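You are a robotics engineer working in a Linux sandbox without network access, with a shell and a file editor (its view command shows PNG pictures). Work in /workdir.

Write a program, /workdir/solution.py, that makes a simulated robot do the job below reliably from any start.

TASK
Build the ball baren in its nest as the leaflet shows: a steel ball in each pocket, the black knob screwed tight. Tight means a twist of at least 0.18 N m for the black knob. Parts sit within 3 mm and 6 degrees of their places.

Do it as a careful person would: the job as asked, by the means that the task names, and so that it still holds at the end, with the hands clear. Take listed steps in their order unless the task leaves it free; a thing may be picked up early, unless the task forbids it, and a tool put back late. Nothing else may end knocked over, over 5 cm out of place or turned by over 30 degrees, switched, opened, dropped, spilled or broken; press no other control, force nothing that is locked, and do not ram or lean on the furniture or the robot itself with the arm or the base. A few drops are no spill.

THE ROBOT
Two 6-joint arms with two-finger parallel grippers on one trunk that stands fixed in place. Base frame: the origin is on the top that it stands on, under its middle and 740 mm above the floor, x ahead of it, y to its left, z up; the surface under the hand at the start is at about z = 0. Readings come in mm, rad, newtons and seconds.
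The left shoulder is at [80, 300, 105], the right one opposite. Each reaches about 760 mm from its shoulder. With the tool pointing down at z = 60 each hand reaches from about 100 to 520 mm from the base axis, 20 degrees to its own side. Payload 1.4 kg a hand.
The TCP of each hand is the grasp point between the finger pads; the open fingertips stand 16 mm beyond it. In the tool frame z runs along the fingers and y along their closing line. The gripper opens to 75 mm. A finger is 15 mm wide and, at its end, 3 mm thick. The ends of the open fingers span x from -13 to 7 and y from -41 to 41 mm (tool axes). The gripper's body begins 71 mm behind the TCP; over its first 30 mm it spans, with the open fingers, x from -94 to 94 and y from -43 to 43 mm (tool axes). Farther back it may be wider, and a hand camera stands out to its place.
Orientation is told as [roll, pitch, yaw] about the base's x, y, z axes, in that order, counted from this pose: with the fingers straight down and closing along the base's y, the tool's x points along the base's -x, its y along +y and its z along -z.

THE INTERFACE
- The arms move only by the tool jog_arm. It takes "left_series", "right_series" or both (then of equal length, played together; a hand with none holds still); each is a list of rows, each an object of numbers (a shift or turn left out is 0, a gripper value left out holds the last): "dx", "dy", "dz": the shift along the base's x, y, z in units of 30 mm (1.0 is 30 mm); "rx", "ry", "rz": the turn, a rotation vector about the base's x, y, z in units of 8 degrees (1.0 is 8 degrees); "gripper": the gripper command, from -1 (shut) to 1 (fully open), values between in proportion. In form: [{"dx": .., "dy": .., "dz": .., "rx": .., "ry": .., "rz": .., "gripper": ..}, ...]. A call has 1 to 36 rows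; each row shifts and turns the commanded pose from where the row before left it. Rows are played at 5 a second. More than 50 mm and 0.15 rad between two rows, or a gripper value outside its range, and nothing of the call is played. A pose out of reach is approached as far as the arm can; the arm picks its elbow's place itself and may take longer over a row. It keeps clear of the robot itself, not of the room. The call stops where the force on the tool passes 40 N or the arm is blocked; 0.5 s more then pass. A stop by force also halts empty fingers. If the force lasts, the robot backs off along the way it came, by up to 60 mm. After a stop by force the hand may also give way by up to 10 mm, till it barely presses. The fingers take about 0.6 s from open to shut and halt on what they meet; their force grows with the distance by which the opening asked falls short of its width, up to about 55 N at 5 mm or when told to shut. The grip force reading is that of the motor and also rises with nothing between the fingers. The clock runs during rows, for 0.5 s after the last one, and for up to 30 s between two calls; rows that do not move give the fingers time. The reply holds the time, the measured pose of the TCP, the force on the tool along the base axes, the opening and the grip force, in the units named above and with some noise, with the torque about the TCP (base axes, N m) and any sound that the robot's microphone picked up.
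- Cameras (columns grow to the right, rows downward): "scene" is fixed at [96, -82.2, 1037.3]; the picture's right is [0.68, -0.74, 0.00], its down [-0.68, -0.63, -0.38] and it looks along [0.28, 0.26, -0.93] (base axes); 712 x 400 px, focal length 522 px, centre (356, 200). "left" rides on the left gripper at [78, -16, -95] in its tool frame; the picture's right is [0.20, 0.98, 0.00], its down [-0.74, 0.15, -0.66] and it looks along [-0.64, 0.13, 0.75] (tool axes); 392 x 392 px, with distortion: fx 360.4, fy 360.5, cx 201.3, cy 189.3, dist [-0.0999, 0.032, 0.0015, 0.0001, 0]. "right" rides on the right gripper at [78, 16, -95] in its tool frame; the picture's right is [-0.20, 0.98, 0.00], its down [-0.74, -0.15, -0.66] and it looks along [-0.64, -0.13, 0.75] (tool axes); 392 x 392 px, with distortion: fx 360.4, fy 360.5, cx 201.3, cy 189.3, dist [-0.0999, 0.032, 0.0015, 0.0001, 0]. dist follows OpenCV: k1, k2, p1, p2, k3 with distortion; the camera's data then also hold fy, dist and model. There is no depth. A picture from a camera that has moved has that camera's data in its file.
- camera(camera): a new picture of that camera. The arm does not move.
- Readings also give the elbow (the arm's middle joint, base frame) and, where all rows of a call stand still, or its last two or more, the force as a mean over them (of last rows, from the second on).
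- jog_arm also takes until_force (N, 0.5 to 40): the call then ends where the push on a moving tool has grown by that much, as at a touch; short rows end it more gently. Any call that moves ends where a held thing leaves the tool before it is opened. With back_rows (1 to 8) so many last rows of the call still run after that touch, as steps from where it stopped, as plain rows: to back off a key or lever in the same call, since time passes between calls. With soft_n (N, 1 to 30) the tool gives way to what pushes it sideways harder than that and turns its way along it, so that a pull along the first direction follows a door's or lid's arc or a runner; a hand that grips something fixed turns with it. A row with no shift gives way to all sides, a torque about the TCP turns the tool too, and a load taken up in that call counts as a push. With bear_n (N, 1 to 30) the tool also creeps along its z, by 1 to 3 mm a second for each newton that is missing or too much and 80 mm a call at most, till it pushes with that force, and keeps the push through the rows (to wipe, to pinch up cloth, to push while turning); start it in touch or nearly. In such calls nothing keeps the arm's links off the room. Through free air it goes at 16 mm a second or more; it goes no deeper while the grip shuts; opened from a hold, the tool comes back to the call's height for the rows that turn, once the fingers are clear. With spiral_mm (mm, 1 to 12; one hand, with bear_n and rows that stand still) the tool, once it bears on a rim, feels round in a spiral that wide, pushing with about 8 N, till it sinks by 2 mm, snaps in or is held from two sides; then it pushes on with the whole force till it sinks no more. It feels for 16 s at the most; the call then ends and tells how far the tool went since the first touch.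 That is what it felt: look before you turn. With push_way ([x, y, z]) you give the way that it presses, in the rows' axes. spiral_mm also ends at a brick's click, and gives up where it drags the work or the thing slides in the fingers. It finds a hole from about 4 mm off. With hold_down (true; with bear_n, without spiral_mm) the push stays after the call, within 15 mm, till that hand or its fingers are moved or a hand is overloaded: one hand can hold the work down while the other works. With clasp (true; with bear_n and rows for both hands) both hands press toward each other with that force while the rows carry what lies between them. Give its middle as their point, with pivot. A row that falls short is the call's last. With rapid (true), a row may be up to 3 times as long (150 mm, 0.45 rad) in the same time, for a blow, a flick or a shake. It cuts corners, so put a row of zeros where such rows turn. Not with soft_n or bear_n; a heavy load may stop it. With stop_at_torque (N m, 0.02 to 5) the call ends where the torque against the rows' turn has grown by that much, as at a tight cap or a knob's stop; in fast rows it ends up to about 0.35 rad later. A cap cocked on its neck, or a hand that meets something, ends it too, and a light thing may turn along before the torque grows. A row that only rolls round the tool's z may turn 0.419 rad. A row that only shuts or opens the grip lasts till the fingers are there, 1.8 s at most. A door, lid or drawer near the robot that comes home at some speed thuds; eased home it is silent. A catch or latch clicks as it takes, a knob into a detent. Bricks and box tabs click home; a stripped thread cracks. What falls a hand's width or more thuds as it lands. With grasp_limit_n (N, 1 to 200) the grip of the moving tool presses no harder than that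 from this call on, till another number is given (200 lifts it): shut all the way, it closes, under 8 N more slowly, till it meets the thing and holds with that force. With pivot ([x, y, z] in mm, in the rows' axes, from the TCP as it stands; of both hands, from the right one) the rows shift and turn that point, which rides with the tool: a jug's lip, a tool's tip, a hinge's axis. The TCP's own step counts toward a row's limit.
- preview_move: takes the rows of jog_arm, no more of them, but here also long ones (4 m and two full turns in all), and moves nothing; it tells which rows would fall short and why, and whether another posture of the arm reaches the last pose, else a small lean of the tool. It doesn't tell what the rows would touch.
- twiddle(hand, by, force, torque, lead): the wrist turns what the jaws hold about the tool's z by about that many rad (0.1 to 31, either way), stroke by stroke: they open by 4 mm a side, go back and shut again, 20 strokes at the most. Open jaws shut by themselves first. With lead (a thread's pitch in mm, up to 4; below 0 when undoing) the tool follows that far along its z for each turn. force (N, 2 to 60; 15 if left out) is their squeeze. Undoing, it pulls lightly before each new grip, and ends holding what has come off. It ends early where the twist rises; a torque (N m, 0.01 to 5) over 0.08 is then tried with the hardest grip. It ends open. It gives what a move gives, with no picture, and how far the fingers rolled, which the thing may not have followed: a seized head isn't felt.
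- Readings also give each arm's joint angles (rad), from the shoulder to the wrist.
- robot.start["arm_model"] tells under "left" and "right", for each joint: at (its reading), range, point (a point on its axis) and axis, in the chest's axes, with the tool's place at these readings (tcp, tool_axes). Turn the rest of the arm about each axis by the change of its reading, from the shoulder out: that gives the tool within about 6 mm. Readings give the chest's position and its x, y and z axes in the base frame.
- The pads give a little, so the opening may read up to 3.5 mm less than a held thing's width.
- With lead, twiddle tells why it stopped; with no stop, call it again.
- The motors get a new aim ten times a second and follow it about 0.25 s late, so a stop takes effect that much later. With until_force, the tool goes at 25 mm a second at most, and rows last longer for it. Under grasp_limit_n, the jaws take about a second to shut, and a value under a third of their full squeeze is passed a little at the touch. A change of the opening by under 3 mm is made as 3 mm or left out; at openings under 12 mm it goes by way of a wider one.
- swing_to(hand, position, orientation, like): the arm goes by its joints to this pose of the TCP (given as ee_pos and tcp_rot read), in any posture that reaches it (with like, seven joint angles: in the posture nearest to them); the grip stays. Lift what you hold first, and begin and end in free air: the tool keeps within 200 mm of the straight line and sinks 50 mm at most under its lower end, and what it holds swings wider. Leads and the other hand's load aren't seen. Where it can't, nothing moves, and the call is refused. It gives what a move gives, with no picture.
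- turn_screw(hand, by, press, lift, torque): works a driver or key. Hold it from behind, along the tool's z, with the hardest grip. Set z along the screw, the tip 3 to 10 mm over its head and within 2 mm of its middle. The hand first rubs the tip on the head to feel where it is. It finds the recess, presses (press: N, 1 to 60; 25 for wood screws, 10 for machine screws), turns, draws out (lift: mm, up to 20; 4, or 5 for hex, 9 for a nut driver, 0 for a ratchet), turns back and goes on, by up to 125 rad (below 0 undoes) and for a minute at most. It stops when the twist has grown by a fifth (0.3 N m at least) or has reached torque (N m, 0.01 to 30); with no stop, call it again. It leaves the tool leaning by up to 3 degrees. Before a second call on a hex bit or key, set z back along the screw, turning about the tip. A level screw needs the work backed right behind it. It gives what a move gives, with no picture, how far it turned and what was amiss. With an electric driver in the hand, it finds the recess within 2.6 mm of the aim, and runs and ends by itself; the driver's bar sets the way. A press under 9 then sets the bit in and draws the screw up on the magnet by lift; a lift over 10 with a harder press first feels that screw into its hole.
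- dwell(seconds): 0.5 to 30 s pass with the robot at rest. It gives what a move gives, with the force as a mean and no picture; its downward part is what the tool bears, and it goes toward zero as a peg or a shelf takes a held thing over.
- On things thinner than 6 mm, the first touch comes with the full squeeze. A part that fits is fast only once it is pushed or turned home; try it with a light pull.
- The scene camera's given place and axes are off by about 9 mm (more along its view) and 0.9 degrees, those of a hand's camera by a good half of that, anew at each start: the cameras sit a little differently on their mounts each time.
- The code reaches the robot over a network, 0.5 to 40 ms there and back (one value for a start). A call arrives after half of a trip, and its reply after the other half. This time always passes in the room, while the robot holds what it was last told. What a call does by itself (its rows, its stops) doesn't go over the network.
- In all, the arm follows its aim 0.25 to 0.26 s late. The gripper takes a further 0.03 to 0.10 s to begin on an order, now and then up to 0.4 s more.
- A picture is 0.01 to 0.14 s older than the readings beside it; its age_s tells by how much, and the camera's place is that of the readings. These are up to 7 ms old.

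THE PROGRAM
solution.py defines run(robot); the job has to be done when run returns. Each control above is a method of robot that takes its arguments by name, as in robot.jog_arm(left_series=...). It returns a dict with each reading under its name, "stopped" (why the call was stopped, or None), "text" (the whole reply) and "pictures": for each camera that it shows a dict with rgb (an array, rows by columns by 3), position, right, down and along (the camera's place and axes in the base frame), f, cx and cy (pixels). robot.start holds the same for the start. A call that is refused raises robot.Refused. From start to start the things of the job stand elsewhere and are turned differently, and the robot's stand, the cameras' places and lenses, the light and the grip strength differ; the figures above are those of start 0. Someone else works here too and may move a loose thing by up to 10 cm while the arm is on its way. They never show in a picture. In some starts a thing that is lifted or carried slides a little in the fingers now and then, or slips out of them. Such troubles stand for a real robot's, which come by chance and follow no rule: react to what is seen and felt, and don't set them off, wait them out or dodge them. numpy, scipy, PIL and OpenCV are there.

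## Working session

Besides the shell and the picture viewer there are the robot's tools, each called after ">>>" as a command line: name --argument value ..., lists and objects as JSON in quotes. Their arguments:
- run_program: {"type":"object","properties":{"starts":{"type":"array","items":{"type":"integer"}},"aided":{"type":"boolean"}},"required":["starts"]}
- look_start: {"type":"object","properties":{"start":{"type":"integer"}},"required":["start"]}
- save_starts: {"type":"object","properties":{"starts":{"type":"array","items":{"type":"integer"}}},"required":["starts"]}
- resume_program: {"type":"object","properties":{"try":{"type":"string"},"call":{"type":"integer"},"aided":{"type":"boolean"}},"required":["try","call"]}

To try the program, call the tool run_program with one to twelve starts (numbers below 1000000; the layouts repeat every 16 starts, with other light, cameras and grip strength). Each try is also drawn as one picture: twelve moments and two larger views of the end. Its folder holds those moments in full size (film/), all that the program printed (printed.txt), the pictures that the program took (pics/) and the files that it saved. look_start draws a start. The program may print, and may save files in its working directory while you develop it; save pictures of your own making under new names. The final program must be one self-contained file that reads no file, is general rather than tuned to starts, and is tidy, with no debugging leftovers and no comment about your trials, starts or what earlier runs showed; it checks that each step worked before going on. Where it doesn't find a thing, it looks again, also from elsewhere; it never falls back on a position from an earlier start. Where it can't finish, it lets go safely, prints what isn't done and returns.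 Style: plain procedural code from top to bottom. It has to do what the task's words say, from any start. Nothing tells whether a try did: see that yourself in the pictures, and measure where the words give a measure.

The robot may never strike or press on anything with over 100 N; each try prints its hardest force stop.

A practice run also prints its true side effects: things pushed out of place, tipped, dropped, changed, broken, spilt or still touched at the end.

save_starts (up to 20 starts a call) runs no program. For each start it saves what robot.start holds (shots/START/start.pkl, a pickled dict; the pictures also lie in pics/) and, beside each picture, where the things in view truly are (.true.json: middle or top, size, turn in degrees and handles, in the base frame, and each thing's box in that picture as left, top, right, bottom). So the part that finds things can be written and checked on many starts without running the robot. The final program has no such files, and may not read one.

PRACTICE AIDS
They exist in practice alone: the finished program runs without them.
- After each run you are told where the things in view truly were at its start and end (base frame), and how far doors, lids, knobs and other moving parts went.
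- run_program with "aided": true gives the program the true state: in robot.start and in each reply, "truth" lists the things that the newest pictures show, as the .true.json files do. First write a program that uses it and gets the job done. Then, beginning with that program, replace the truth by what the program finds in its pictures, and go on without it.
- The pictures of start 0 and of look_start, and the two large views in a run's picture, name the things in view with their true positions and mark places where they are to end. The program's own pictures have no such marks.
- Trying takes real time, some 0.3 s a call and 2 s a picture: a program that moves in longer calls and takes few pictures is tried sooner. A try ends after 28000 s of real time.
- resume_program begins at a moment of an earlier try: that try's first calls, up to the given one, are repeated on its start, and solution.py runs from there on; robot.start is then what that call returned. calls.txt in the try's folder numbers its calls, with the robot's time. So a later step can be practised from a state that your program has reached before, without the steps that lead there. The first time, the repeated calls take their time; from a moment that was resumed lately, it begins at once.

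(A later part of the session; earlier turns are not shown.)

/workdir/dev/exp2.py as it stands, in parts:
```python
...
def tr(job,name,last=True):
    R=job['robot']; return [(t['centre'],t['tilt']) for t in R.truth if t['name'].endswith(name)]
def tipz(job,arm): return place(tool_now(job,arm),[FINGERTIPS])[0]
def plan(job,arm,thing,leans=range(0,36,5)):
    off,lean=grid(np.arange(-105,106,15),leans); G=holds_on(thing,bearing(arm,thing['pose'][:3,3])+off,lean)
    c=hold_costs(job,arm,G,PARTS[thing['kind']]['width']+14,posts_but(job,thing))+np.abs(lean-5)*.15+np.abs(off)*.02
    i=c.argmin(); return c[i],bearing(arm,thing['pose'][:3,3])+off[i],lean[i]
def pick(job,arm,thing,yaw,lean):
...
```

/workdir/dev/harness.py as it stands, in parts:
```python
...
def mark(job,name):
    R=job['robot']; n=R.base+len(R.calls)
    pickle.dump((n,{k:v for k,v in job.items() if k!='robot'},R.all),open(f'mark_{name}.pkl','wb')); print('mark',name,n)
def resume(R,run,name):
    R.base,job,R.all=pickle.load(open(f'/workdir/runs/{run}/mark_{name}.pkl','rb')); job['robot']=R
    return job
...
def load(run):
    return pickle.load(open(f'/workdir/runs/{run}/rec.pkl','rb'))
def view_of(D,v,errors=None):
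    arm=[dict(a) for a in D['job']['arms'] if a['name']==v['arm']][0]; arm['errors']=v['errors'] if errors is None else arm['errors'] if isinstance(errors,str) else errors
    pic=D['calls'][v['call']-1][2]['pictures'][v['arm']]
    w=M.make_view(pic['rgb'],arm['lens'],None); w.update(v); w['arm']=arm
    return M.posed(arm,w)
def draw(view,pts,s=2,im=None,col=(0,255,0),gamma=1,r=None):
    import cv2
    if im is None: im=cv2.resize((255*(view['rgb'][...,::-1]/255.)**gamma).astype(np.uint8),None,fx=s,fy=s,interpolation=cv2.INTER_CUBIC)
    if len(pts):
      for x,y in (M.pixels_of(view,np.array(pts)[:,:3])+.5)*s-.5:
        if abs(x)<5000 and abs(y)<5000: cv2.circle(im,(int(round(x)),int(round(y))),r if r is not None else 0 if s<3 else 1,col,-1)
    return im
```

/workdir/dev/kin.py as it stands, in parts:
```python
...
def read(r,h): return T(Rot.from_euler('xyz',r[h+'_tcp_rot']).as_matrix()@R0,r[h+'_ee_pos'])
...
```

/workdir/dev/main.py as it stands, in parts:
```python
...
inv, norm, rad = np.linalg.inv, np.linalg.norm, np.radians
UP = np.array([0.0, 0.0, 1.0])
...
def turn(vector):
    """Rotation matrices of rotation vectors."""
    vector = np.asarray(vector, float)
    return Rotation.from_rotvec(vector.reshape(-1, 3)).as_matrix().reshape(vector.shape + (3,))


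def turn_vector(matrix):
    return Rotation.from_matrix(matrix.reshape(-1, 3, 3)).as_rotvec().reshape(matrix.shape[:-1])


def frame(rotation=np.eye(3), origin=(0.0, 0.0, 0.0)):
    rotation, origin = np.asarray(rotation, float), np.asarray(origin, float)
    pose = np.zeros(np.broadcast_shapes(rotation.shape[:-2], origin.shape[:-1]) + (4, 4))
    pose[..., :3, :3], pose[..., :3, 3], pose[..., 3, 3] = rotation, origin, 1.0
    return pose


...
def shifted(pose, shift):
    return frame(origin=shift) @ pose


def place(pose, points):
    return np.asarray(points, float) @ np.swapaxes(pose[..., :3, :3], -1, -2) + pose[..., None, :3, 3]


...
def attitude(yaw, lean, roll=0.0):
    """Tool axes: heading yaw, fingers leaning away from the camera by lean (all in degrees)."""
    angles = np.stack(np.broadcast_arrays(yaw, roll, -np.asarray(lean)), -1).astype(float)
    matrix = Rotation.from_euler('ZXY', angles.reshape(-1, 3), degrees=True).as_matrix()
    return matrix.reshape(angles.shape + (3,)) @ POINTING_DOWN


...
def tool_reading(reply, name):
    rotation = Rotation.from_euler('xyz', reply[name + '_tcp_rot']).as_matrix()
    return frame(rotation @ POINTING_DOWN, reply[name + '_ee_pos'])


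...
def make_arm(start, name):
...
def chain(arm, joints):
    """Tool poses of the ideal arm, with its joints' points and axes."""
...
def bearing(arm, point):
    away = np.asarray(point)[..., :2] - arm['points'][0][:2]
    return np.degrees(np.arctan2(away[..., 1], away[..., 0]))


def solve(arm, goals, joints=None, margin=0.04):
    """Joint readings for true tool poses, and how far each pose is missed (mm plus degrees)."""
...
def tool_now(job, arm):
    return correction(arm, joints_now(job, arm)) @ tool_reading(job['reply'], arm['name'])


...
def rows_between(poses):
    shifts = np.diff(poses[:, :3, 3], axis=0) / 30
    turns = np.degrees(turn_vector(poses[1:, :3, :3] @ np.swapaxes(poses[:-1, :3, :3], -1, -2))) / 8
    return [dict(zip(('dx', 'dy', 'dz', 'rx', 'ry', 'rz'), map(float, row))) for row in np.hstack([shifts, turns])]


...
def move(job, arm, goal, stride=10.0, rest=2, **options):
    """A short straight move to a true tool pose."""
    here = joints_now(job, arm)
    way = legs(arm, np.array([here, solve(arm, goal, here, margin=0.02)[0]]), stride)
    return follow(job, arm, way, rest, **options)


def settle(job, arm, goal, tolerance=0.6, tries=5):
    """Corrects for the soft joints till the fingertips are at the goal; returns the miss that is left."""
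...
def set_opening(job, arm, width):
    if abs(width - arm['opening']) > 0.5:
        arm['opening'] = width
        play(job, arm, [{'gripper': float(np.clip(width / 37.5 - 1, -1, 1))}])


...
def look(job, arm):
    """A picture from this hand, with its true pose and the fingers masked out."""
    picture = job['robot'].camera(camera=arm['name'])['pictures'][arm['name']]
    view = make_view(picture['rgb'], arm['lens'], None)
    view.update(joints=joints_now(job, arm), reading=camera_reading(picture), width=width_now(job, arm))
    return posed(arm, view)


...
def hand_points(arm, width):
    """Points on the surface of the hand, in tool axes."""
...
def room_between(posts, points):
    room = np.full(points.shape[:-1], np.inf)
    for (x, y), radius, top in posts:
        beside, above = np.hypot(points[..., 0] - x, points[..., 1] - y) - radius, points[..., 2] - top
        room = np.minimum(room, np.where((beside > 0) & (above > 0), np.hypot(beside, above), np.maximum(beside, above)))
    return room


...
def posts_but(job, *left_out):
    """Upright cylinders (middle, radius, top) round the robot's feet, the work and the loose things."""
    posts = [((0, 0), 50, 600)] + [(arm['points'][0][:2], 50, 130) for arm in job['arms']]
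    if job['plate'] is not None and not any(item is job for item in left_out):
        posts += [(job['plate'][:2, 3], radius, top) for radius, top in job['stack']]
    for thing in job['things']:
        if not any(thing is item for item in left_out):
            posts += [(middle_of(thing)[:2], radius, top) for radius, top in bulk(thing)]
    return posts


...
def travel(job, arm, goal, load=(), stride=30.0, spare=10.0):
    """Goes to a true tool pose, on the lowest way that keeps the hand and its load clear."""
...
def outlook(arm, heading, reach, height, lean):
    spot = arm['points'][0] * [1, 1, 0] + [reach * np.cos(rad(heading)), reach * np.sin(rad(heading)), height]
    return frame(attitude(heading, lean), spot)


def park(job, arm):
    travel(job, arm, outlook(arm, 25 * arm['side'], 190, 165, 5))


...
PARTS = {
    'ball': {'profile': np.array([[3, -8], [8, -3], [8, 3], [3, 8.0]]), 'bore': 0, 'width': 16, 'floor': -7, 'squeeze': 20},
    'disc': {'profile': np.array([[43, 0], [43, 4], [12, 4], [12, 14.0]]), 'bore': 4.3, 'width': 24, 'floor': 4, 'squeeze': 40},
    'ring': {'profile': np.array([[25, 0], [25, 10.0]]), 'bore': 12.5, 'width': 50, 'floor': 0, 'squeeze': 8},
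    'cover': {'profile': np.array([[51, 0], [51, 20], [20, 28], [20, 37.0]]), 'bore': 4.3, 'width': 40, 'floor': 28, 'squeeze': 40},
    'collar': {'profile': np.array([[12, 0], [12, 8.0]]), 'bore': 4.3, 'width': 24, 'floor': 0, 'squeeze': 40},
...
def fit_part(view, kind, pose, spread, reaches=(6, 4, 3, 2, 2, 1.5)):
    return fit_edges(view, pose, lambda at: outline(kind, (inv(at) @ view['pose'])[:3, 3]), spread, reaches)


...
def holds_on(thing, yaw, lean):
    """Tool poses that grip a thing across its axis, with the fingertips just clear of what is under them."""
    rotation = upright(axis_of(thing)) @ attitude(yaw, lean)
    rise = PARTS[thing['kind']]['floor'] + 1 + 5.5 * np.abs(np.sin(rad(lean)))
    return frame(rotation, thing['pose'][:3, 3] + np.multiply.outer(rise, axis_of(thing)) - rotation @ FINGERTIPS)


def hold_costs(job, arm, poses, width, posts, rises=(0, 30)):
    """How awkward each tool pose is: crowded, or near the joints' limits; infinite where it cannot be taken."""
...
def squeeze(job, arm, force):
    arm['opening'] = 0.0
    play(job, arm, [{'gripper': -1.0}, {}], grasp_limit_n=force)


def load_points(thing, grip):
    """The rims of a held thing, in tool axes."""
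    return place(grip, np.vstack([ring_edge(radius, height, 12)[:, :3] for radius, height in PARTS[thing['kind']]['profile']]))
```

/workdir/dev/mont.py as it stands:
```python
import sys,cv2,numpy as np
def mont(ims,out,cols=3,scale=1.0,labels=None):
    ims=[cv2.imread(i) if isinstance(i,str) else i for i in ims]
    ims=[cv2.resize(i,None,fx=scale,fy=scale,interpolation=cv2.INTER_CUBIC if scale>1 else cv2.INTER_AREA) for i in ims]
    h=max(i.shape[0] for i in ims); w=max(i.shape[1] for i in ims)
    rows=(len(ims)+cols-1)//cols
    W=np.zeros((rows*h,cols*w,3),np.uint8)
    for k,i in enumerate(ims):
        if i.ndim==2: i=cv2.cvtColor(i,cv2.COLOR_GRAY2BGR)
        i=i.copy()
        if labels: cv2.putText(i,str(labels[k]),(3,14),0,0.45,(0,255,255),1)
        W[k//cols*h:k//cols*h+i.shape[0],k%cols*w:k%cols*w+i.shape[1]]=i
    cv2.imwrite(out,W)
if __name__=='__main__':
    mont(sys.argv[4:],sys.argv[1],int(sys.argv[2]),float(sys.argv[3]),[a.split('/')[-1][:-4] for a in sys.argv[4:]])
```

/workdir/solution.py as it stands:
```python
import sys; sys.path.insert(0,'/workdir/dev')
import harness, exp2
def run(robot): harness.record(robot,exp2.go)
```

>>> run_program --starts '[1,4]' --aided true

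```text
start 1: the program ran to its end; ended at 369 s after 247 calls; force stops 0; side effects: none; picture: runs/009_start1/film.png
truly, at the start (base frame, mm): steel ball middle [218.0, 153.0, 17.0], turned -54.0 degrees; steel ball middle [174.0, 159.0, 8.0], turned -88.0 degrees; steel ball middle [202.0, 246.0, 17.0], turned -178.0 degrees; steel ball middle [240.0, 259.0, 17.0], turned -90.0 degrees; steel ball middle [403.0, 255.0, 17.0], turned -77.0 degrees; steel ball middle [326.0, 306.0, 17.0], turned 152.0 degrees; steel ball middle [318.0, 266.0, 17.0], turned -73.0 degrees; steel ball middle [293.0, 352.0, 8.0], turned 15.0 degrees; white thrust disc middle [373.0, 118.0, 16.0], turned 88.0 degrees; red cushion ring middle [470.0, 279.0, 12.0], turned 78.0 degrees; beech cover middle [399.0, -222.0, 28.0], turned 94.0 degrees; brass collar middle [167.0, 16.0, 4.0], turned -179.0 degrees; black knob middle [294.0, -151.0, 25.0], turned -90.0 degrees; yellow t-shirt middle [422.0, -497.0, 35.0], its own corners (two of the hem, then the upper outer ends) [[345.0, -504.0, 5.0], [417.0, -495.0, 6.0], [473.0, -598.0, 5.0], [368.0, -422.0, 5.0]], the middle of its top edge [508.0, -521.0, 9.0], 21% lying open; washing tub middle [420.0, -510.0, 43.0], turned -90.0 degrees; baren work board middle [325.0, -10.0, 10.0], turned -90.0 degrees
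truly, at the end (base frame, mm): steel ball middle [323.0, -33.0, 20.0], turned -106.0 degrees; steel ball middle [300.0, -43.0, 20.0], turned -137.0 degrees; steel ball middle [277.0, -33.0, 20.0], turned 68.0 degrees; steel ball middle [267.0, -10.0, 20.0], turned 128.0 degrees; steel ball middle [277.0, 13.0, 20.0], turned -26.0 degrees; steel ball middle [300.0, 23.0, 20.0], turned 87.0 degrees; steel ball middle [323.0, 13.0, 20.0], turned 175.0 degrees; steel ball middle [333.0, -10.0, 20.0], turned -47.0 degrees; white thrust disc middle [373.0, 118.0, 16.0], turned 88.0 degrees; red cushion ring middle [470.0, 279.0, 12.0], turned 78.0 degrees; beech cover middle [399.0, -222.0, 28.0], turned 93.0 degrees; brass collar middle [167.0, 16.0, 4.0], turned -179.0 degrees; black knob middle [294.0, -151.0, 25.0], turned -90.0 degrees; ball plate middle [300.0, -10.0, 44.0], turned -90.0 degrees; baren work board middle [325.0, -10.0, 10.0], turned -90.0 degrees; yellow t-shirt middle [422.0, -497.0, 35.0], its own corners (two of the hem, then the upper outer ends) [[345.0, -504.0, 5.0], [417.0, -495.0, 6.0], [473.0, -598.0, 5.0], [368.0, -422.0, 5.0]], the middle of its top edge [508.0, -521.0, 9.0], 21% lying open
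plate [296.6 -12.   23. ] -0.3171320520901624 13
mark found 78
left 5.4/-0 3.9/2 2.1/2 0.7/3 -0.0/6 -0.3/9 -0.5/13 -0.7/17 -1.1/20
right 5.5/0 4.0/1 3.6/1 1.6/1 0.0/2 -0.5/5 -0.5/11 -0.7/14 -0.9/16
pick ball q0.46 [-0.1  0.4  0. ] lean 5.0 settle 0.2/2 w 14.8 14.8 16.1
 put c0.3 15.0 5.0 w 14.8 m0.9 [[33.0, 0.0, 20.0]]
pick ball q0.58 [-0.3  1.5  0. ] lean 5.0 settle 2.1/5 w 14.6 14.6 16.2
 put c4.2 -60.0 25.0 w 14.6 m0.9 [[23.0, 23.0, 20.0]]
pick ball q0.79 [ 1.1  1.1 -0. ] lean 5.0 settle 0.7/2 w 14.6 14.6 16.6
 put c3.3 -15.0 25.0 w 14.6 m0.9 [[0.0, 33.0, 20.0]]
pick ball q0.88 [1.6 0.5 0. ] lean 5.0 settle 0.7/2 w 14.6 14.6 17.4
 put c3.6 30.0 25.0 w 14.6 m0.5 [[-23.0, 23.0, 20.0]]
pick ball q0.84 [ 0.9  0.2 -0. ] lean 5.0 settle 1.4/5 w 18.2 14.6 16.2
 put c1.9 -90.0 5.0 w 14.6 m0.7 [[-33.0, 0.0, 20.0]]
pick ball q0.87 [ 0.4  0.8 -0. ] lean 5.0 settle 0.5/2 w 14.6 14.6 16.4
 put c1.3 -45.0 5.0 w 14.6 m0.2 [[-23.0, -23.0, 20.0]]
pick ball q0.87 [ 1.7  1.1 -0. ] lean 10.0 settle 0.2/1 w 14.6 14.6 16.9
 put c0.1 0.0 5.0 w 14.6 m1.0 [[0.0, -33.0, 20.0]]
pick ball q0.91 [ 0.8 -0.2 -0. ] lean 5.0 settle 0.9/3 w 14.6 14.6 17.0
 put c8.5 -30.0 15.0 w 14.6 m0.7 [[23.0, -23.0, 20.0]]
mark balls 247
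cpu 8 s

start 4: the program ran to its end; ended at 366 s after 236 calls; force stops 0; side effects: none; picture: runs/009_start4/film.png
truly, at the start (base frame, mm): steel ball middle [222.0, 234.0, 8.0], turned -19.0 degrees; steel ball middle [193.0, 190.0, 8.0], turned 36.0 degrees; steel ball middle [224.0, 311.0, 8.0], turned -79.0 degrees; steel ball middle [274.0, 352.0, 17.0], turned -135.0 degrees; steel ball middle [395.0, 460.0, 8.0], turned 122.0 degrees; steel ball middle [342.0, 263.0, 17.0], turned -90.0 degrees; steel ball middle [376.0, 361.0, 17.0], turned 44.0 degrees; steel ball middle [388.0, 423.0, 17.0], turned 49.0 degrees; white thrust disc middle [454.0, 230.0, 16.0], turned 45.0 degrees; red cushion ring middle [439.0, 358.0, 14.0], turned -90.0 degrees; beech cover middle [458.0, -103.0, 28.0], turned 70.0 degrees; brass collar middle [268.0, -45.0, 13.0], turned 149.0 degrees; black knob middle [241.0, 65.0, 25.0], turned 98.0 degrees; yellow t-shirt middle [472.0, -397.0, 35.0], its own corners (two of the hem, then the upper outer ends) [[395.0, -404.0, 5.0], [467.0, -395.0, 6.0], [523.0, -498.0, 5.0], [418.0, -322.0, 5.0]], the middle of its top edge [558.0, -421.0, 9.0], 21% lying open; washing tub middle [470.0, -410.0, 43.0], turned -90.0 degrees; ball plate middle [350.0, 90.0, 44.0], turned -90.0 degrees
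truly, at the end (base frame, mm): steel ball middle [373.0, 67.0, 20.0], turned -35.0 degrees; steel ball middle [350.0, 57.0, 20.0], turned 13.0 degrees; steel ball middle [317.0, 90.0, 20.0], turned 68.0 degrees; steel ball middle [327.0, 113.0, 20.0], turned 86.0 degrees; steel ball middle [350.0, 123.0, 20.0], turned -141.0 degrees; steel ball middle [373.0, 113.0, 20.0], turned 99.0 degrees; steel ball middle [383.0, 90.0, 20.0], turned 40.0 degrees; white thrust disc middle [454.0, 230.0, 16.0], turned 45.0 degrees; red cushion ring middle [439.0, 358.0, 14.0], turned -90.0 degrees; beech cover middle [458.0, -103.0, 28.0], turned 70.0 degrees; brass collar middle [268.0, -45.0, 13.0], turned 149.0 degrees; black knob middle [241.0, 65.0, 25.0], turned 98.0 degrees; ball plate middle [350.0, 90.0, 44.0], turned -90.0 degrees; baren work board middle [375.0, 90.0, 10.0], turned -90.0 degrees; ball baren leaflet middle [638.0, 90.0, 133.0], turned -90.0 degrees; yellow t-shirt middle [472.0, -397.0, 35.0], its own corners (two of the hem, then the upper outer ends) [[395.0, -404.0, 5.0], [467.0, -395.0, 6.0], [523.0, -498.0, 5.0], [418.0, -322.0, 5.0]], the middle of its top edge [558.0, -421.0, 9.0], 21% lying open
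plate [356.9  89.4  23. ] -0.1738456467578014 13
mark found 78
left 4.4/2 3.2/2 1.3/3 -0.1/3 -0.3/7 -0.5/10 -0.6/15 -1.1/20 -1.6/22
right 5.6/1 5.3/1 3.3/2 1.5/1 0.4/1 -0.4/7 -0.6/9 -1.1/12 -1.2/13
pick ball q0.76 [ 2.   1.5 -0. ] lean 5.0 settle 0.9/2 w 14.6 14.6 16.0
 put c0.0 0.0 5.0 w 14.6 m0.8 [[33.0, 0.0, 20.0]]
pick ball q0.44 [-1.7  3.  -0. ] lean 5.0 settle 0.7/2 w 14.8 14.8 15.6
 put c4.0 105.0 5.0 w 14.8 m0.9 [[23.0, 23.0, 20.0]]
pick ball q0.94 [ 1.5  0.5 -0. ] lean 5.0 settle 0.4/2 w 18.7 14.6 16.0
 put c3.6 -30.0 25.0 w 14.6 m0.7 [[0.0, 33.0, 20.0]]
pick ball q0.55 [ 1.2  2.4 -0. ] lean 5.0 settle 1.0/2 w 15.0 14.6 15.9
 put c3.3 15.0 25.0 w 14.6 m0.5 [[-23.0, 23.0, 20.0]]
pick ball q0.56 [-0.  -0.7  0. ] lean 5.0 settle 0.3/2 w 14.8 14.8 15.7
 put c2.1 -105.0 5.0 w 14.8 m1.1 [[-33.0, 0.0, 20.0]]
pick ball q0.34 [-1.9  0.7 -0. ] lean 5.0 settle 20.6/5 w 0.0 0.0 0.1
 put c1.2 -60.0 5.0 w 0.0 m1.2 []
pick ball q0.74 [ 1.  -0.7 -0. ] lean 5.0 settle 0.9/1 w 14.6 14.6 16.0
 put c0.3 -15.0 5.0 w 14.6 m0.8 [[0.0, -33.0, 20.0]]
pick ball q0.88 [ 0.9  0.8 -0. ] lean 5.0 settle 0.6/1 w 14.6 14.6 15.9
 put c8.4 15.0 5.0 w 14.6 m0.8 [[23.0, -23.0, 20.0]]
mark balls 236
cpu 7 s
```

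```bash
cd /workdir/dev; cat > t15.py <<'E'
from harness import *
from main import *
from mont import mont
D=load('009_start4'); V=[v for v in D['views'] if v['tag'][0]=='hover ball']
v=V[5]; arm=D['job']['arms'][0]
for k,kw,r in D['calls'][v['call']-4:v['call']+9]:
    if k=='jog_arm':
        rows=kw['left_series']; print(len(rows),np.array([sum(x.get(a,0) for x in rows)*30 for a in('dx','dy','dz')]),np.array(r['left_ee_pos']),np.array(r['left_force']),np.round(r['left_joint angles'],2).tolist(),r['stopped'],[x for x in r if 'reach' in x])
    else: print(k)
print(arm['range'])
ims=[draw(view_of(D,x),[],1) for x in V]+[draw(view_of(D,x),[],1) for x in D['views'] if x['tag'][0] in('ball over','ball in')][-8:]
mont(ims,'/tmp/m.png',4)
E
python3 t15.py
```

```text
camera
29 [-98.7 212.5 -25.9] [220.2 308.   50.3] [ 0.  -0.3  2.1] [-0.06, -0.27, 0.0, 2.35, 1.01, 1.57, 0.04] None []
1 [0 0 0] [219.6 308.   49.6] [ 1.3 -0.3  0.9] [-0.06, -0.27, 0.0, 2.36, 1.01, 1.57, 0.04] None []
camera
7 [  0.3   2.9 -28.2] [221.8 308.8  37.9] [ 3.1 -0.8  5.3] [-0.07, -0.26, 0.0, 2.39, 0.95, 1.57, 0.05] None ['left hand out of reach, approached as far as the arm can']
7 [ -1.6   1.7 -16.4] [221.8 308.7  37.8] [ 3.5 -1.3  6.2] [-0.06, -0.26, 0.0, 2.39, 0.95, 1.57, 0.05] None []
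7 [ -1.6   1.7 -16.4] [221.8 308.7  37.8] [ 3.5 -0.5  6.1] [-0.06, -0.26, 0.0, 2.39, 0.95, 1.57, 0.05] None []
7 [ -1.6   1.7 -16.3] [221.8 308.7  37.7] [ 5.  -0.3  5.6] [-0.06, -0.26, 0.0, 2.39, 0.95, 1.57, 0.05] None []
7 [ -1.6   1.7 -16.3] [221.8 308.7  37.7] [ 4.3 -0.4  5.1] [-0.06, -0.26, 0.0, 2.39, 0.95, 1.57, 0.05] None []
7 [ -1.6   1.8 -16.3] [221.8 308.7  37.7] [ 3.9 -1.   6.1] [-0.06, -0.26, 0.0, 2.39, 0.95, 1.57, 0.05] None []
2 [0 0 0] [221.6 308.3  37.6] [ 3.1 -1.1  4.8] [-0.06, -0.26, 0.0, 2.39, 0.95, 1.57, 0.05] None []
3 [-1.5  2.8  4.8] [221.6 308.3  37.6] [ 2.7 -0.7  4.4] [-0.06, -0.26, 0.0, 2.39, 0.95, 1.57, 0.05] None ['left hand out of reach, approached as far as the arm can']
20 [ 106.6 -233.6   29.4] [327.8  77.4  66.9] [-3.4  4.3 -1.4] [0.77, 0.37, 0.0, 1.6, 1.13, 1.51, -0.95] None []
[[-2.6  3. ]
 [-1.5  2.1]
 [ 0.   3.1]
 [-1.5  1.5]
 [ 0.   3.1]
 [-2.1  2.1]]
```

View /tmp/m.png

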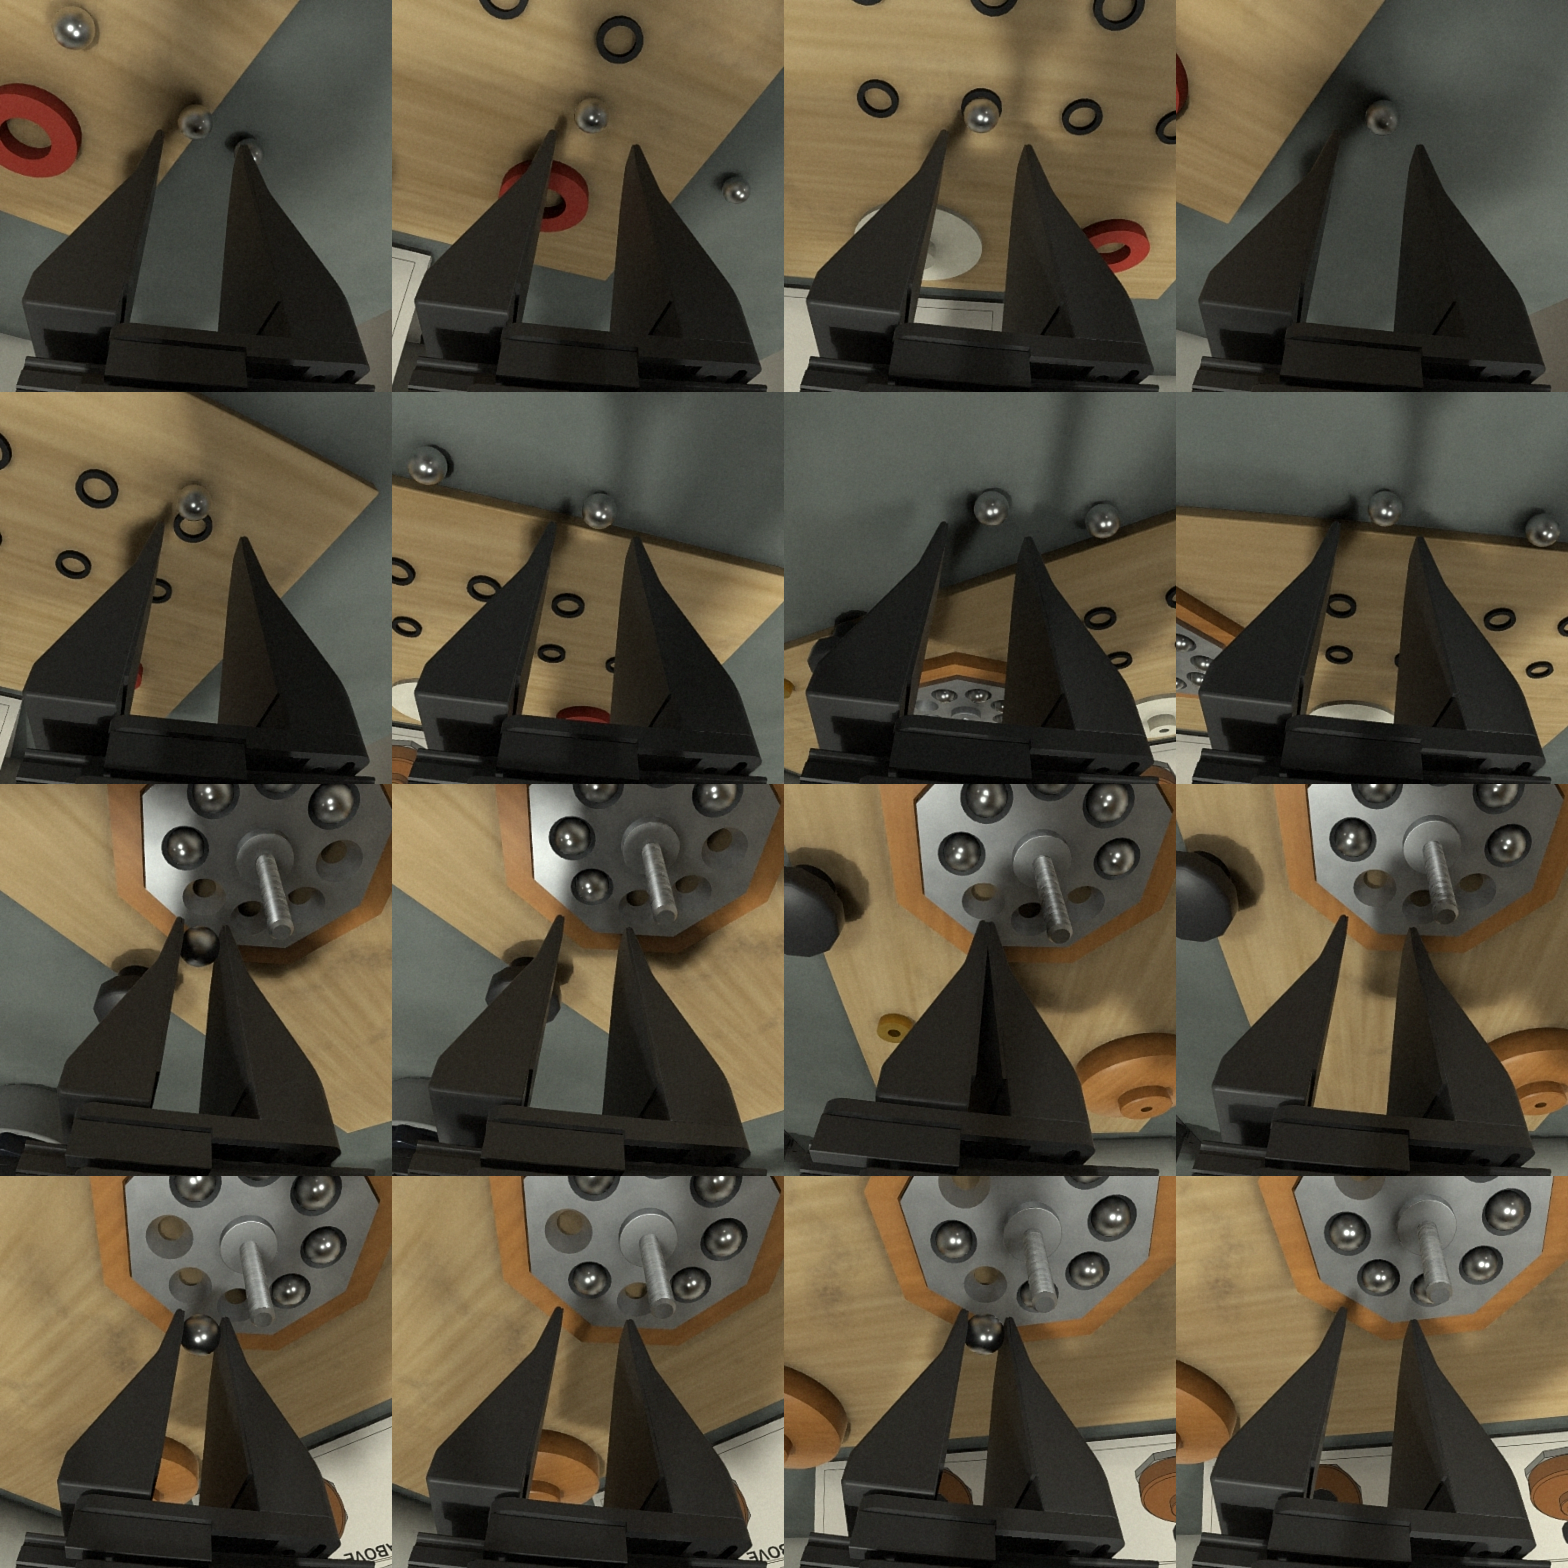

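```bash
cd /workdir/dev; cat > exp3.py <<'E'
from harness import *
from main import *
def go(R):
    st=R.start; job=dict(robot=R,reply=st,arms=[make_arm(st,n) for n in('left','right')],plate=None,things=[],stack=[]); R.job=job
    arm=job['arms'][0]; out=[]; shown=0
    for head in (0,-65):
        travel(job,arm,outlook(arm,head,230,90,0))
        for off in (0,45,90,-45,-90):
          line=[]
          for lean in (-40,-25,-10,5,20):
            def ok(rho,z=18):
                G=outlook(arm,head,rho,z,0); G[:3,:3]=attitude(head+off,lean); far=outlook(arm,head,230,90,0); far[:3,:3]=G[:3,:3]
                q,m=solve(arm,G)
                if m>.5: return None,None
                r=R.preview_move(left_series=rows_between(np.array([tool_reading(job['reply'],'left'),far,G])))
                good='short' not in r['text'].lower() or 'no row' in r['text'].lower()
                out.append((head,off,lean,rho,z,q,r['text']))
                return r,q
            for rho in (100,120,135,150,165,180): ok(rho)
    R.notes=out
    import collections
    for t in list({o[-1][:40]:o[-1] for o in out}.values())[:5]: print(t[:500])
E
sed -i 's/exp2/exp3/g' ../solution.py
```

```text
(no output)
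```

>>> run_program --starts '[4]' --aided true

```text
start 4: the program ran to its end; ended at 15 s after 302 calls; force stops 0; side effects: none; picture: runs/010_start4/film.png
truly, at the start (base frame, mm): steel ball middle [222.0, 234.0, 8.0], turned -19.0 degrees; steel ball middle [193.0, 190.0, 8.0], turned 36.0 degrees; steel ball middle [224.0, 311.0, 8.0], turned -79.0 degrees; steel ball middle [274.0, 352.0, 17.0], turned -135.0 degrees; steel ball middle [395.0, 460.0, 8.0], turned 122.0 degrees; steel ball middle [342.0, 263.0, 17.0], turned -90.0 degrees; steel ball middle [376.0, 361.0, 17.0], turned 44.0 degrees; steel ball middle [388.0, 423.0, 17.0], turned 49.0 degrees; white thrust disc middle [454.0, 230.0, 16.0], turned 45.0 degrees; red cushion ring middle [439.0, 358.0, 14.0], turned -90.0 degrees; beech cover middle [458.0, -103.0, 28.0], turned 70.0 degrees; brass collar middle [268.0, -45.0, 13.0], turned 149.0 degrees; black knob middle [241.0, 65.0, 25.0], turned 98.0 degrees; yellow t-shirt middle [472.0, -397.0, 35.0], its own corners (two of the hem, then the upper outer ends) [[395.0, -404.0, 5.0], [467.0, -395.0, 6.0], [523.0, -498.0, 5.0], [418.0, -322.0, 5.0]], the middle of its top edge [558.0, -421.0, 9.0], 21% lying open; washing tub middle [470.0, -410.0, 43.0], turned -90.0 degrees; ball plate middle [350.0, 90.0, 44.0], turned -90.0 degrees
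truly, at the end (base frame, mm): steel ball middle [274.0, 352.0, 17.0], turned -135.0 degrees; steel ball middle [395.0, 460.0, 8.0], turned 122.0 degrees; steel ball middle [342.0, 263.0, 17.0], turned -90.0 degrees; steel ball middle [376.0, 361.0, 17.0], turned 44.0 degrees; steel ball middle [388.0, 423.0, 17.0], turned 49.0 degrees; white thrust disc middle [454.0, 230.0, 16.0], turned 45.0 degrees; red cushion ring middle [439.0, 358.0, 14.0], turned -90.0 degrees; beech cover middle [458.0, -103.0, 28.0], turned 70.0 degrees; brass collar middle [268.0, -45.0, 13.0], turned 149.0 degrees; yellow t-shirt middle [472.0, -397.0, 35.0], its own corners (two of the hem, then the upper outer ends) [[395.0, -404.0, 5.0], [467.0, -395.0, 6.0], [523.0, -498.0, 5.0], [418.0, -322.0, 5.0]], the middle of its top edge [558.0, -421.0, 9.0], 21% lying open; washing tub middle [470.0, -410.0, 43.0], turned -90.0 degrees; ball plate middle [350.0, 90.0, 44.0], turned -90.0 degrees; baren work board middle [375.0, 90.0, 10.0], turned -90.0 degrees
left hand would fall short: row 1, 2 (row 1: joint 4 at its end (1 is at the shoulder); short by 2.0 mm and 0.227 rad; no clear posture reaches the last pose from here)
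left hand would fall short: row 1 (row 1: joint 4 at its end (1 is at the shoulder); short by 2.0 mm and 0.227 rad; another posture of the arm reaches the last pose)
left hand would fall short: row 2 (row 2: the arm would meet the robot's body; short by 9.0 mm and 0.0 rad; no clear posture reaches the last pose from here; it does with the tool turned by [0.227, 0.105, -0.087] rad about the base axes)
every row is in reach
cpu 1 s
```

```bash
cd /workdir/dev; cat > t16.py <<'E'
from harness import *
from main import *
import itertools,re
D=load('010_start4'); arm=D['job']['arms'][0]; N=D['notes']
print([k for k in D['calls'][-1][2]])
for key,g in itertools.groupby(N,key=lambda o:o[:3]):
    s=''
    for o in g:
        t=o[-1]; good=t.startswith('every') or ('row 1 (' in t) ; G=chain(arm,o[5])[0]; cam=(G@arm['mount'])[:3,3]
        s+=' %d%s(%3d,%3d)'%(o[3],'+' if good else 'B' if 'body' in t else '?',norm(cam[:2]-[60,300]),cam[2])
    print('%4d %4d %4d'%key,s)
E
python3 t16.py
```

```text
['stopped', 'text', 'every row is in reach', 'truth', 'pictures']
   0    0  -40  100?(102,140) 120?(121,140) 135?(136,140) 150?(151,140) 165+(166,140) 180?(181,140)
   0    0  -25  100B( 70,136) 120+( 90,136) 135+(105,136) 150+(120,136) 165+(134,136) 180+(149,136)
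   0    0  -10  100B( 42,124) 120B( 61,124) 135B( 76,124) 150+( 90,124) 165+(105,124) 180+(120,124)
   0    0    5  100B( 21,105) 120B( 37,105) 135B( 51,105) 150B( 65,105) 165B( 80,105) 180+( 95,105)
   0    0   20  100B( 17, 80) 120B( 21, 80) 135B( 33, 80) 150B( 47, 80) 165B( 61, 80) 180B( 75, 80)
   0   45  -40  100+(112,140) 120+(132,140) 135+(147,140) 150+(162,140) 165+(177,140) 180+(192,140)
   0   45  -25  100+( 95,136) 120+(114,136) 135+(128,136) 150+(143,136) 165+(158,136) 180+(172,136)
   0   45  -10  100+( 87,124) 120+(103,124) 135+(116,124) 150+(130,124) 165+(144,124) 180+(158,124)
   0   45    5  100B( 88,105) 120+(101,105) 135+(112,105) 150+(123,105) 165+(136,105) 180+(149,105)
   0   45   20  100B( 93, 80) 120+(103, 80) 135+(112, 80) 150+(122, 80) 165+(133, 80) 180+(145, 80)
   0   90  -40  100B(116,140) 120+(136,140) 135+(151,140) 150+(166,140) 165+(181,140) 180+(196,140)
   0   90  -25  100B(120,136) 120+(139,136) 135+(154,136) 150+(169,136) 165+(183,136) 180+(198,136)
   0   90  -10  100B(131,124) 120B(149,124) 135+(162,124) 150+(176,124) 165+(191,124) 180+(205,124)
   0   90    5  100B(144,105) 120B(161,105) 135+(174,105) 150+(187,105) 165+(200,105) 180+(214,105)
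   0   90   20  100B(157, 80) 120B(172, 80) 135+(184, 80) 150+(197, 80) 165+(209, 80) 180+(222, 80)
   0  -45  -40  100+( 89,140) 120+(109,140) 135+(124,140) 150+(139,140) 165+(154,140) 180+(169,140)
   0  -45  -25  100B( 67,136) 120+( 87,136) 135+(102,136) 150+(117,136) 165+(132,136) 180+(147,136)
   0  -45  -10  100B( 55,124) 120+( 72,124) 135+( 86,124) 150+(100,124) 165+(115,124) 180+(129,124)
   0  -45    5  100B( 56,105) 120B( 68,105) 135+( 79,105) 150+( 92,105) 165+(105,105) 180+(118,105)
   0  -45   20  100B( 64, 80) 120+( 71, 80) 135+( 79, 80) 150+( 89, 80) 165+(101, 80) 180+(113, 80)
   0  -90  -40  100B( 83,140) 120+(103,140) 135+(118,140) 150+(133,140) 165+(148,140) 180+(163,140)
   0  -90  -25  100B( 89,136) 120+(108,136) 135+(122,136) 150+(137,136) 165+(152,136) 180+(166,136)
   0  -90  -10  100B(103,124) 120B(120,124) 135+(133,124) 150+(146,124) 165+(160,124) 180+(174,124)
   0  -90    5  100B(120,105) 120B(134,105) 135+(146,105) 150+(159,105) 165+(171,105) 180+(185,105)
   0  -90   20  100B(135, 80) 120B(148, 80) 135+(159, 80) 150+(170, 80) 165+(182, 80) 180+(195, 80)
 -65    0  -40  100?(102,140) 120?(121,140) 135?(136,140) 150?(151,140) 165?(166,140) 180?(181,140)
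 -65    0  -25  100B( 70,136) 120+( 90,136) 135+(105,136) 150+(120,136) 165+(134,136) 180+(149,136)
 -65    0  -10  100B( 42,124) 120B( 61,124) 135B( 76,124) 150+( 90,124) 165+(105,124) 180+(120,124)
 -65    0    5  100B( 21,105) 120B( 37,105) 135B( 51,105) 150B( 65,105) 165B( 80,105) 180+( 95,105)
 -65    0   20  100B( 17, 80) 120B( 21, 80) 135B( 33, 80) 150B( 47, 80) 165B( 61, 80) 180B( 75, 80)
 -65   45  -40  100+(112,140) 120+(132,140) 135+(147,140) 150+(162,140) 165+(177,140) 180+(192,140)
 -65   45  -25  100+( 95,136) 120+(114,136) 135+(128,136) 150+(143,136) 165+(158,136) 180+(172,136)
 -65   45  -10  100+( 87,124) 120+(103,124) 135+(116,124) 150+(130,124) 165+(144,124) 180+(158,124)
 -65   45    5  100B( 88,105) 120+(101,105) 135+(112,105) 150+(123,105) 165+(136,105) 180+(149,105)
 -65   45   20  100B( 93, 80) 120+(103, 80) 135+(112, 80) 150+(122, 80) 165+(133, 80) 180+(145, 80)
 -65   90  -40  100B(116,140) 120B(136,140) 135B(151,140) 150+(166,140) 165+(181,140) 180+(196,140)
 -65   90  -25  100B(120,136) 120B(139,136) 135B(154,136) 150+(169,136) 165+(183,136) 180+(198,136)
 -65   90  -10  100B(131,124) 120B(149,124) 135B(162,124) 150+(176,124) 165+(191,124) 180+(205,124)
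 -65   90    5  100B(144,105) 120B(161,105) 135B(174,105) 150B(187,105) 165+(200,105) 180+(214,105)
 -65   90   20  100B(157, 80) 120B(172, 80) 135B(184, 80) 150B(197, 80) 165+(209, 80) 180+(222, 80)
 -65  -45  -40  100?( 89,140) 120?(109,140) 135+(124,140) 150+(139,140) 165+(154,140) 180+(169,140)
 -65  -45  -25  100B( 67,136) 120B( 87,136) 135B(102,136) 150+(117,136) 165+(132,136) 180+(147,136)
 -65  -45  -10  100B( 55,124) 120B( 72,124) 135B( 86,124) 150+(100,124) 165+(115,124) 180+(129,124)
 -65  -45    5  100B( 56,105) 120B( 68,105) 135B( 79,105) 150B( 92,105) 165+(105,105) 180+(118,105)
 -65  -45   20  100B( 64, 80) 120B( 71, 80) 135B( 79, 80) 150B( 89, 80) 165+(101, 80) 180+(113, 80)
 -65  -90  -40  100B( 83,140) 120B(103,140) 135B(118,140) 150B(133,140) 165B(148,140) 180B(163,140)
 -65  -90  -25  100B( 89,136) 120B(108,136) 135B(122,136) 150B(137,136) 165B(152,136) 180B(166,136)
 -65  -90  -10  100B(103,124) 120B(120,124) 135B(133,124) 150B(146,124) 165+(160,124) 180+(174,124)
 -65  -90    5  100B(120,105) 120B(134,105) 135B(146,105) 150B(159,105) 165+(171,105) 180+(185,105)
 -65  -90   20  100B(135, 80) 120B(148, 80) 135B(159, 80) 150B(170, 80) 165+(182, 80) 180+(195, 80)
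```

```bash
cd /workdir/dev; cat > t17.py <<'E'
from harness import *
from main import *
D=load('010_start4'); arm=D['job']['arms'][0]; N=[o for o in D['notes'] if o[-1].startswith('every') or 'body' in o[-1]]
bad=np.array(['body' in o[-1] for o in N]); G=chain(arm,np.array([o[5] for o in N]))[0]; H=hand_points(arm,75); P=place(G,H)
res=[]
for cx in (20,40,60,80):
 for a in (0,40,80,100,120):
  for top in (40,80,130,200):
   for r0 in (50,60,70,80,90):
    for rt in (50,90,110):
      posts=[((cx,300+s),r0,top) for s in np.linspace(-a,a,3)]+[((0,0),rt,600),((60,300),70,200)]
      room=room_between(posts,P).min(1); th=room[bad].max(); res.append(((room[~bad]<=th).sum(),cx,a,top,r0,rt,round(th,1)))
print(len(N),bad.sum()); print(*sorted(res)[:12],sep='\n'); print(*sorted(r for r in res if r[2]==0)[:5],sep='\n')
E
python3 t17.py
```

```text
264 110
(np.int64(11), 60, 80, 40, 50, 50, np.float64(-8.5))
(np.int64(18), 40, 40, 80, 80, 50, np.float64(-6.9))
(np.int64(18), 40, 80, 40, 70, 50, np.float64(-8.5))
(np.int64(18), 60, 80, 40, 50, 90, np.float64(-8.5))
(np.int64(19), 20, 80, 40, 90, 50, np.float64(-8.5))
(np.int64(19), 60, 80, 80, 50, 50, np.float64(-8.5))
(np.int64(20), 20, 40, 80, 90, 50, np.float64(-3.8))
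(np.int64(20), 60, 80, 40, 60, 50, np.float64(-8.5))
(np.int64(23), 40, 80, 40, 70, 90, np.float64(-8.5))
(np.int64(23), 60, 80, 40, 50, 110, np.float64(-8.5))
(np.int64(23), 60, 80, 80, 50, 90, np.float64(-8.5))
(np.int64(23), 60, 100, 40, 50, 50, np.float64(-8.5))
(np.int64(48), 40, 0, 80, 90, 50, np.float64(8.4))
(np.int64(48), 40, 0, 130, 90, 50, np.float64(5.9))
(np.int64(50), 40, 0, 200, 90, 50, np.float64(5.9))
(np.int64(54), 40, 0, 80, 90, 90, np.float64(8.4))
(np.int64(55), 40, 0, 130, 90, 90, np.float64(5.9))
```

```bash
cd /workdir/dev; python3 - <<'E'
s=open('main.py').read()
s=s.replace("""    posts = [((0, 0), 50, 600)] + [(arm['points'][0][:2], 50, 130) for arm in job['arms']]
""","""    posts = [((0, 0), 50, 600)]
    for foot in (arm['points'][0][:2] for arm in job['arms']):
        posts += [(foot, 62, 200)] + [(foot + [0, y], 42, 40) for y in (-80, 80)]
""")
s=s.replace("[{'gripper': -1.0}, {}], grasp_limit_n=force)","[{'gripper': -1.0}] + [{}] * 5, grasp_limit_n=force)")
open('main.py','w').write(s)
E
cat > exp4.py <<'E'
from exp2 import *
SEAT=dict(disc=(75,28),ring=(42,32),cover=(57,23),collar=(75,60),knob=(75,73))
def part_z(job,arm,grip): return (inv(job['plate'])@tool_now(job,arm)@grip)[:3,3]+[0,0,23]
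def go(R):
    run,nm=open('/workdir/dev/resume.txt').read().split()
    job=resume(R,run,nm); job['reply']=R.dwell(seconds=.5)
    for k in ('disc','ring','cover','collar','knob'):
        T=[t for t in job['things'] if t['kind']==k]
        if not T: continue
        thing=T[0]; entry,seat=SEAT[k]; best=None
        if thing['tilt']:
            thing['pose'][2,3]+=0
        for arm in job['arms']:
            for lean in range(0,36,5):
                c,yaw,_=plan(job,arm,thing,[lean]); off=np.arange(-105,106,15.)
                G=holds_on(dict(kind=k,pose=job['plate']@frame(origin=(seat-23)*UP)),bearing(arm,job['plate'][:3,3])+off,off*0+lean)
                c+=(hold_costs(job,arm,G,60,[],(0,83-seat))+np.abs(off)*.02).min()
                if best is None or c<best[0]: best=(c,arm,yaw,lean)
        c,arm,yaw,lean=best; print(k,arm['name'],'c %.1f'%c,lean)
        for o in job['arms']:
            if o is not arm: park(job,o)
        if thing['tilt']:
            travel(job,arm,shifted(holds_on(thing,yaw,lean),30*UP)); v=look(job,arm)
            thing['pose'],q=fit_part(v,k,thing['pose'],[5,5,3,10,10,1],(14,10,8,6,4,3,2,2)); print('tilt',q,thing['pose'][:3,2]*57)
            c,yaw,_=plan(job,arm,thing,[lean])
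        grip=pick(job,arm,thing,yaw,lean)
        psi=np.arange(0,360,10.); on=lambda z,p: job['plate']@frame(turn(np.multiply.outer(rad(p),UP)),(z-23)*UP)@inv(grip)
        G=on(seat,psi); off=(np.degrees(np.arctan2(-G[:,0,1],G[:,1,1]))-bearing(arm,job['plate'][:3,3])+180)%360-180
        p=psi[(hold_costs(job,arm,G,60,[],(0,83-seat))+np.abs(off)*.02).argmin()]
        travel(job,arm,on(83,p),load_points(thing,grip)); R.tag='over '+k; v=look(job,arm)
        pose,q=fit_part(v,k,v['tool']@grip,[2,2,2,2,2,1]); d=inv(grip)@inv(v['tool'])@pose; dt=v['tool'][:3,:3].T@(pose[:3,3]-(v['tool']@grip)[:3,3])
        P=np.array([t for t in R.all if t['name']=='ball plate'][-1]['centre'])*[1,1,0]; h=PARTS[k]['profile'][-1,1]/2
        print(' in hand q%.2f'%q,dt,np.degrees(turn_vector(d[:3,:3])),'est',(inv(job['plate'])@pose@[0,0,h,1])[:3]+[0,0,23],'true',[(c-P,t) for c,t in tr(job,k)])
        if q>.5: grip=inv(v['tool'])@pose
        mark(job,'over_'+k)
        move(job,arm,on(entry+3,p),4); m=settle(job,arm,on(entry+1.5,p),.4,7); R.tag='entry '+k; look(job,arm); print(' m %.1f'%m,part_z(job,arm,grip),[(c-P,t) for c,t in tr(job,k)])
        z=entry+1.5; log=[]
        while z>seat-6:
            step=3 if z>entry-7 or z<seat+8 else 8; z-=step
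            move(job,arm,shifted(tool_now(job,arm),-step*UP),1.5,rest=1); x=part_z(job,arm,grip); log.append('%.0f:%s/%.0f'%(z,x,job['reply'][arm['name']+'_force'][2]))
            if x[2]>z+4.5: break
        print(' ',*log); R.tag='down '+k; look(job,arm); print('  true',[(c-P,t) for c,t in tr(job,k)])
        if k=='knob':
            arm['held']['grip']=grip; mark(job,'knob'); break
        set_opening(job,arm,PARTS[k]['width']+10); arm['held']=None
        move(job,arm,shifted(tool_now(job,arm),(85-tipz(job,arm)[2])*UP),8); R.tag='done '+k; look(job,arm); print('  end',[(c-P,t) for c,t in tr(job,k)])
        job['stack'].append((PARTS[k]['profile'][:,0].max(),seat+2*h))
E
sed -i 's/exp3/exp4/g' ../solution.py; echo 009_start1 balls > resume.txt; python3 -c "import exp4"; tail -3 ../runs/009_start1/calls.txt
```

```text
245 366.8 s jog_arm
246 369.1 s jog_arm
247 369.1 s camera
```

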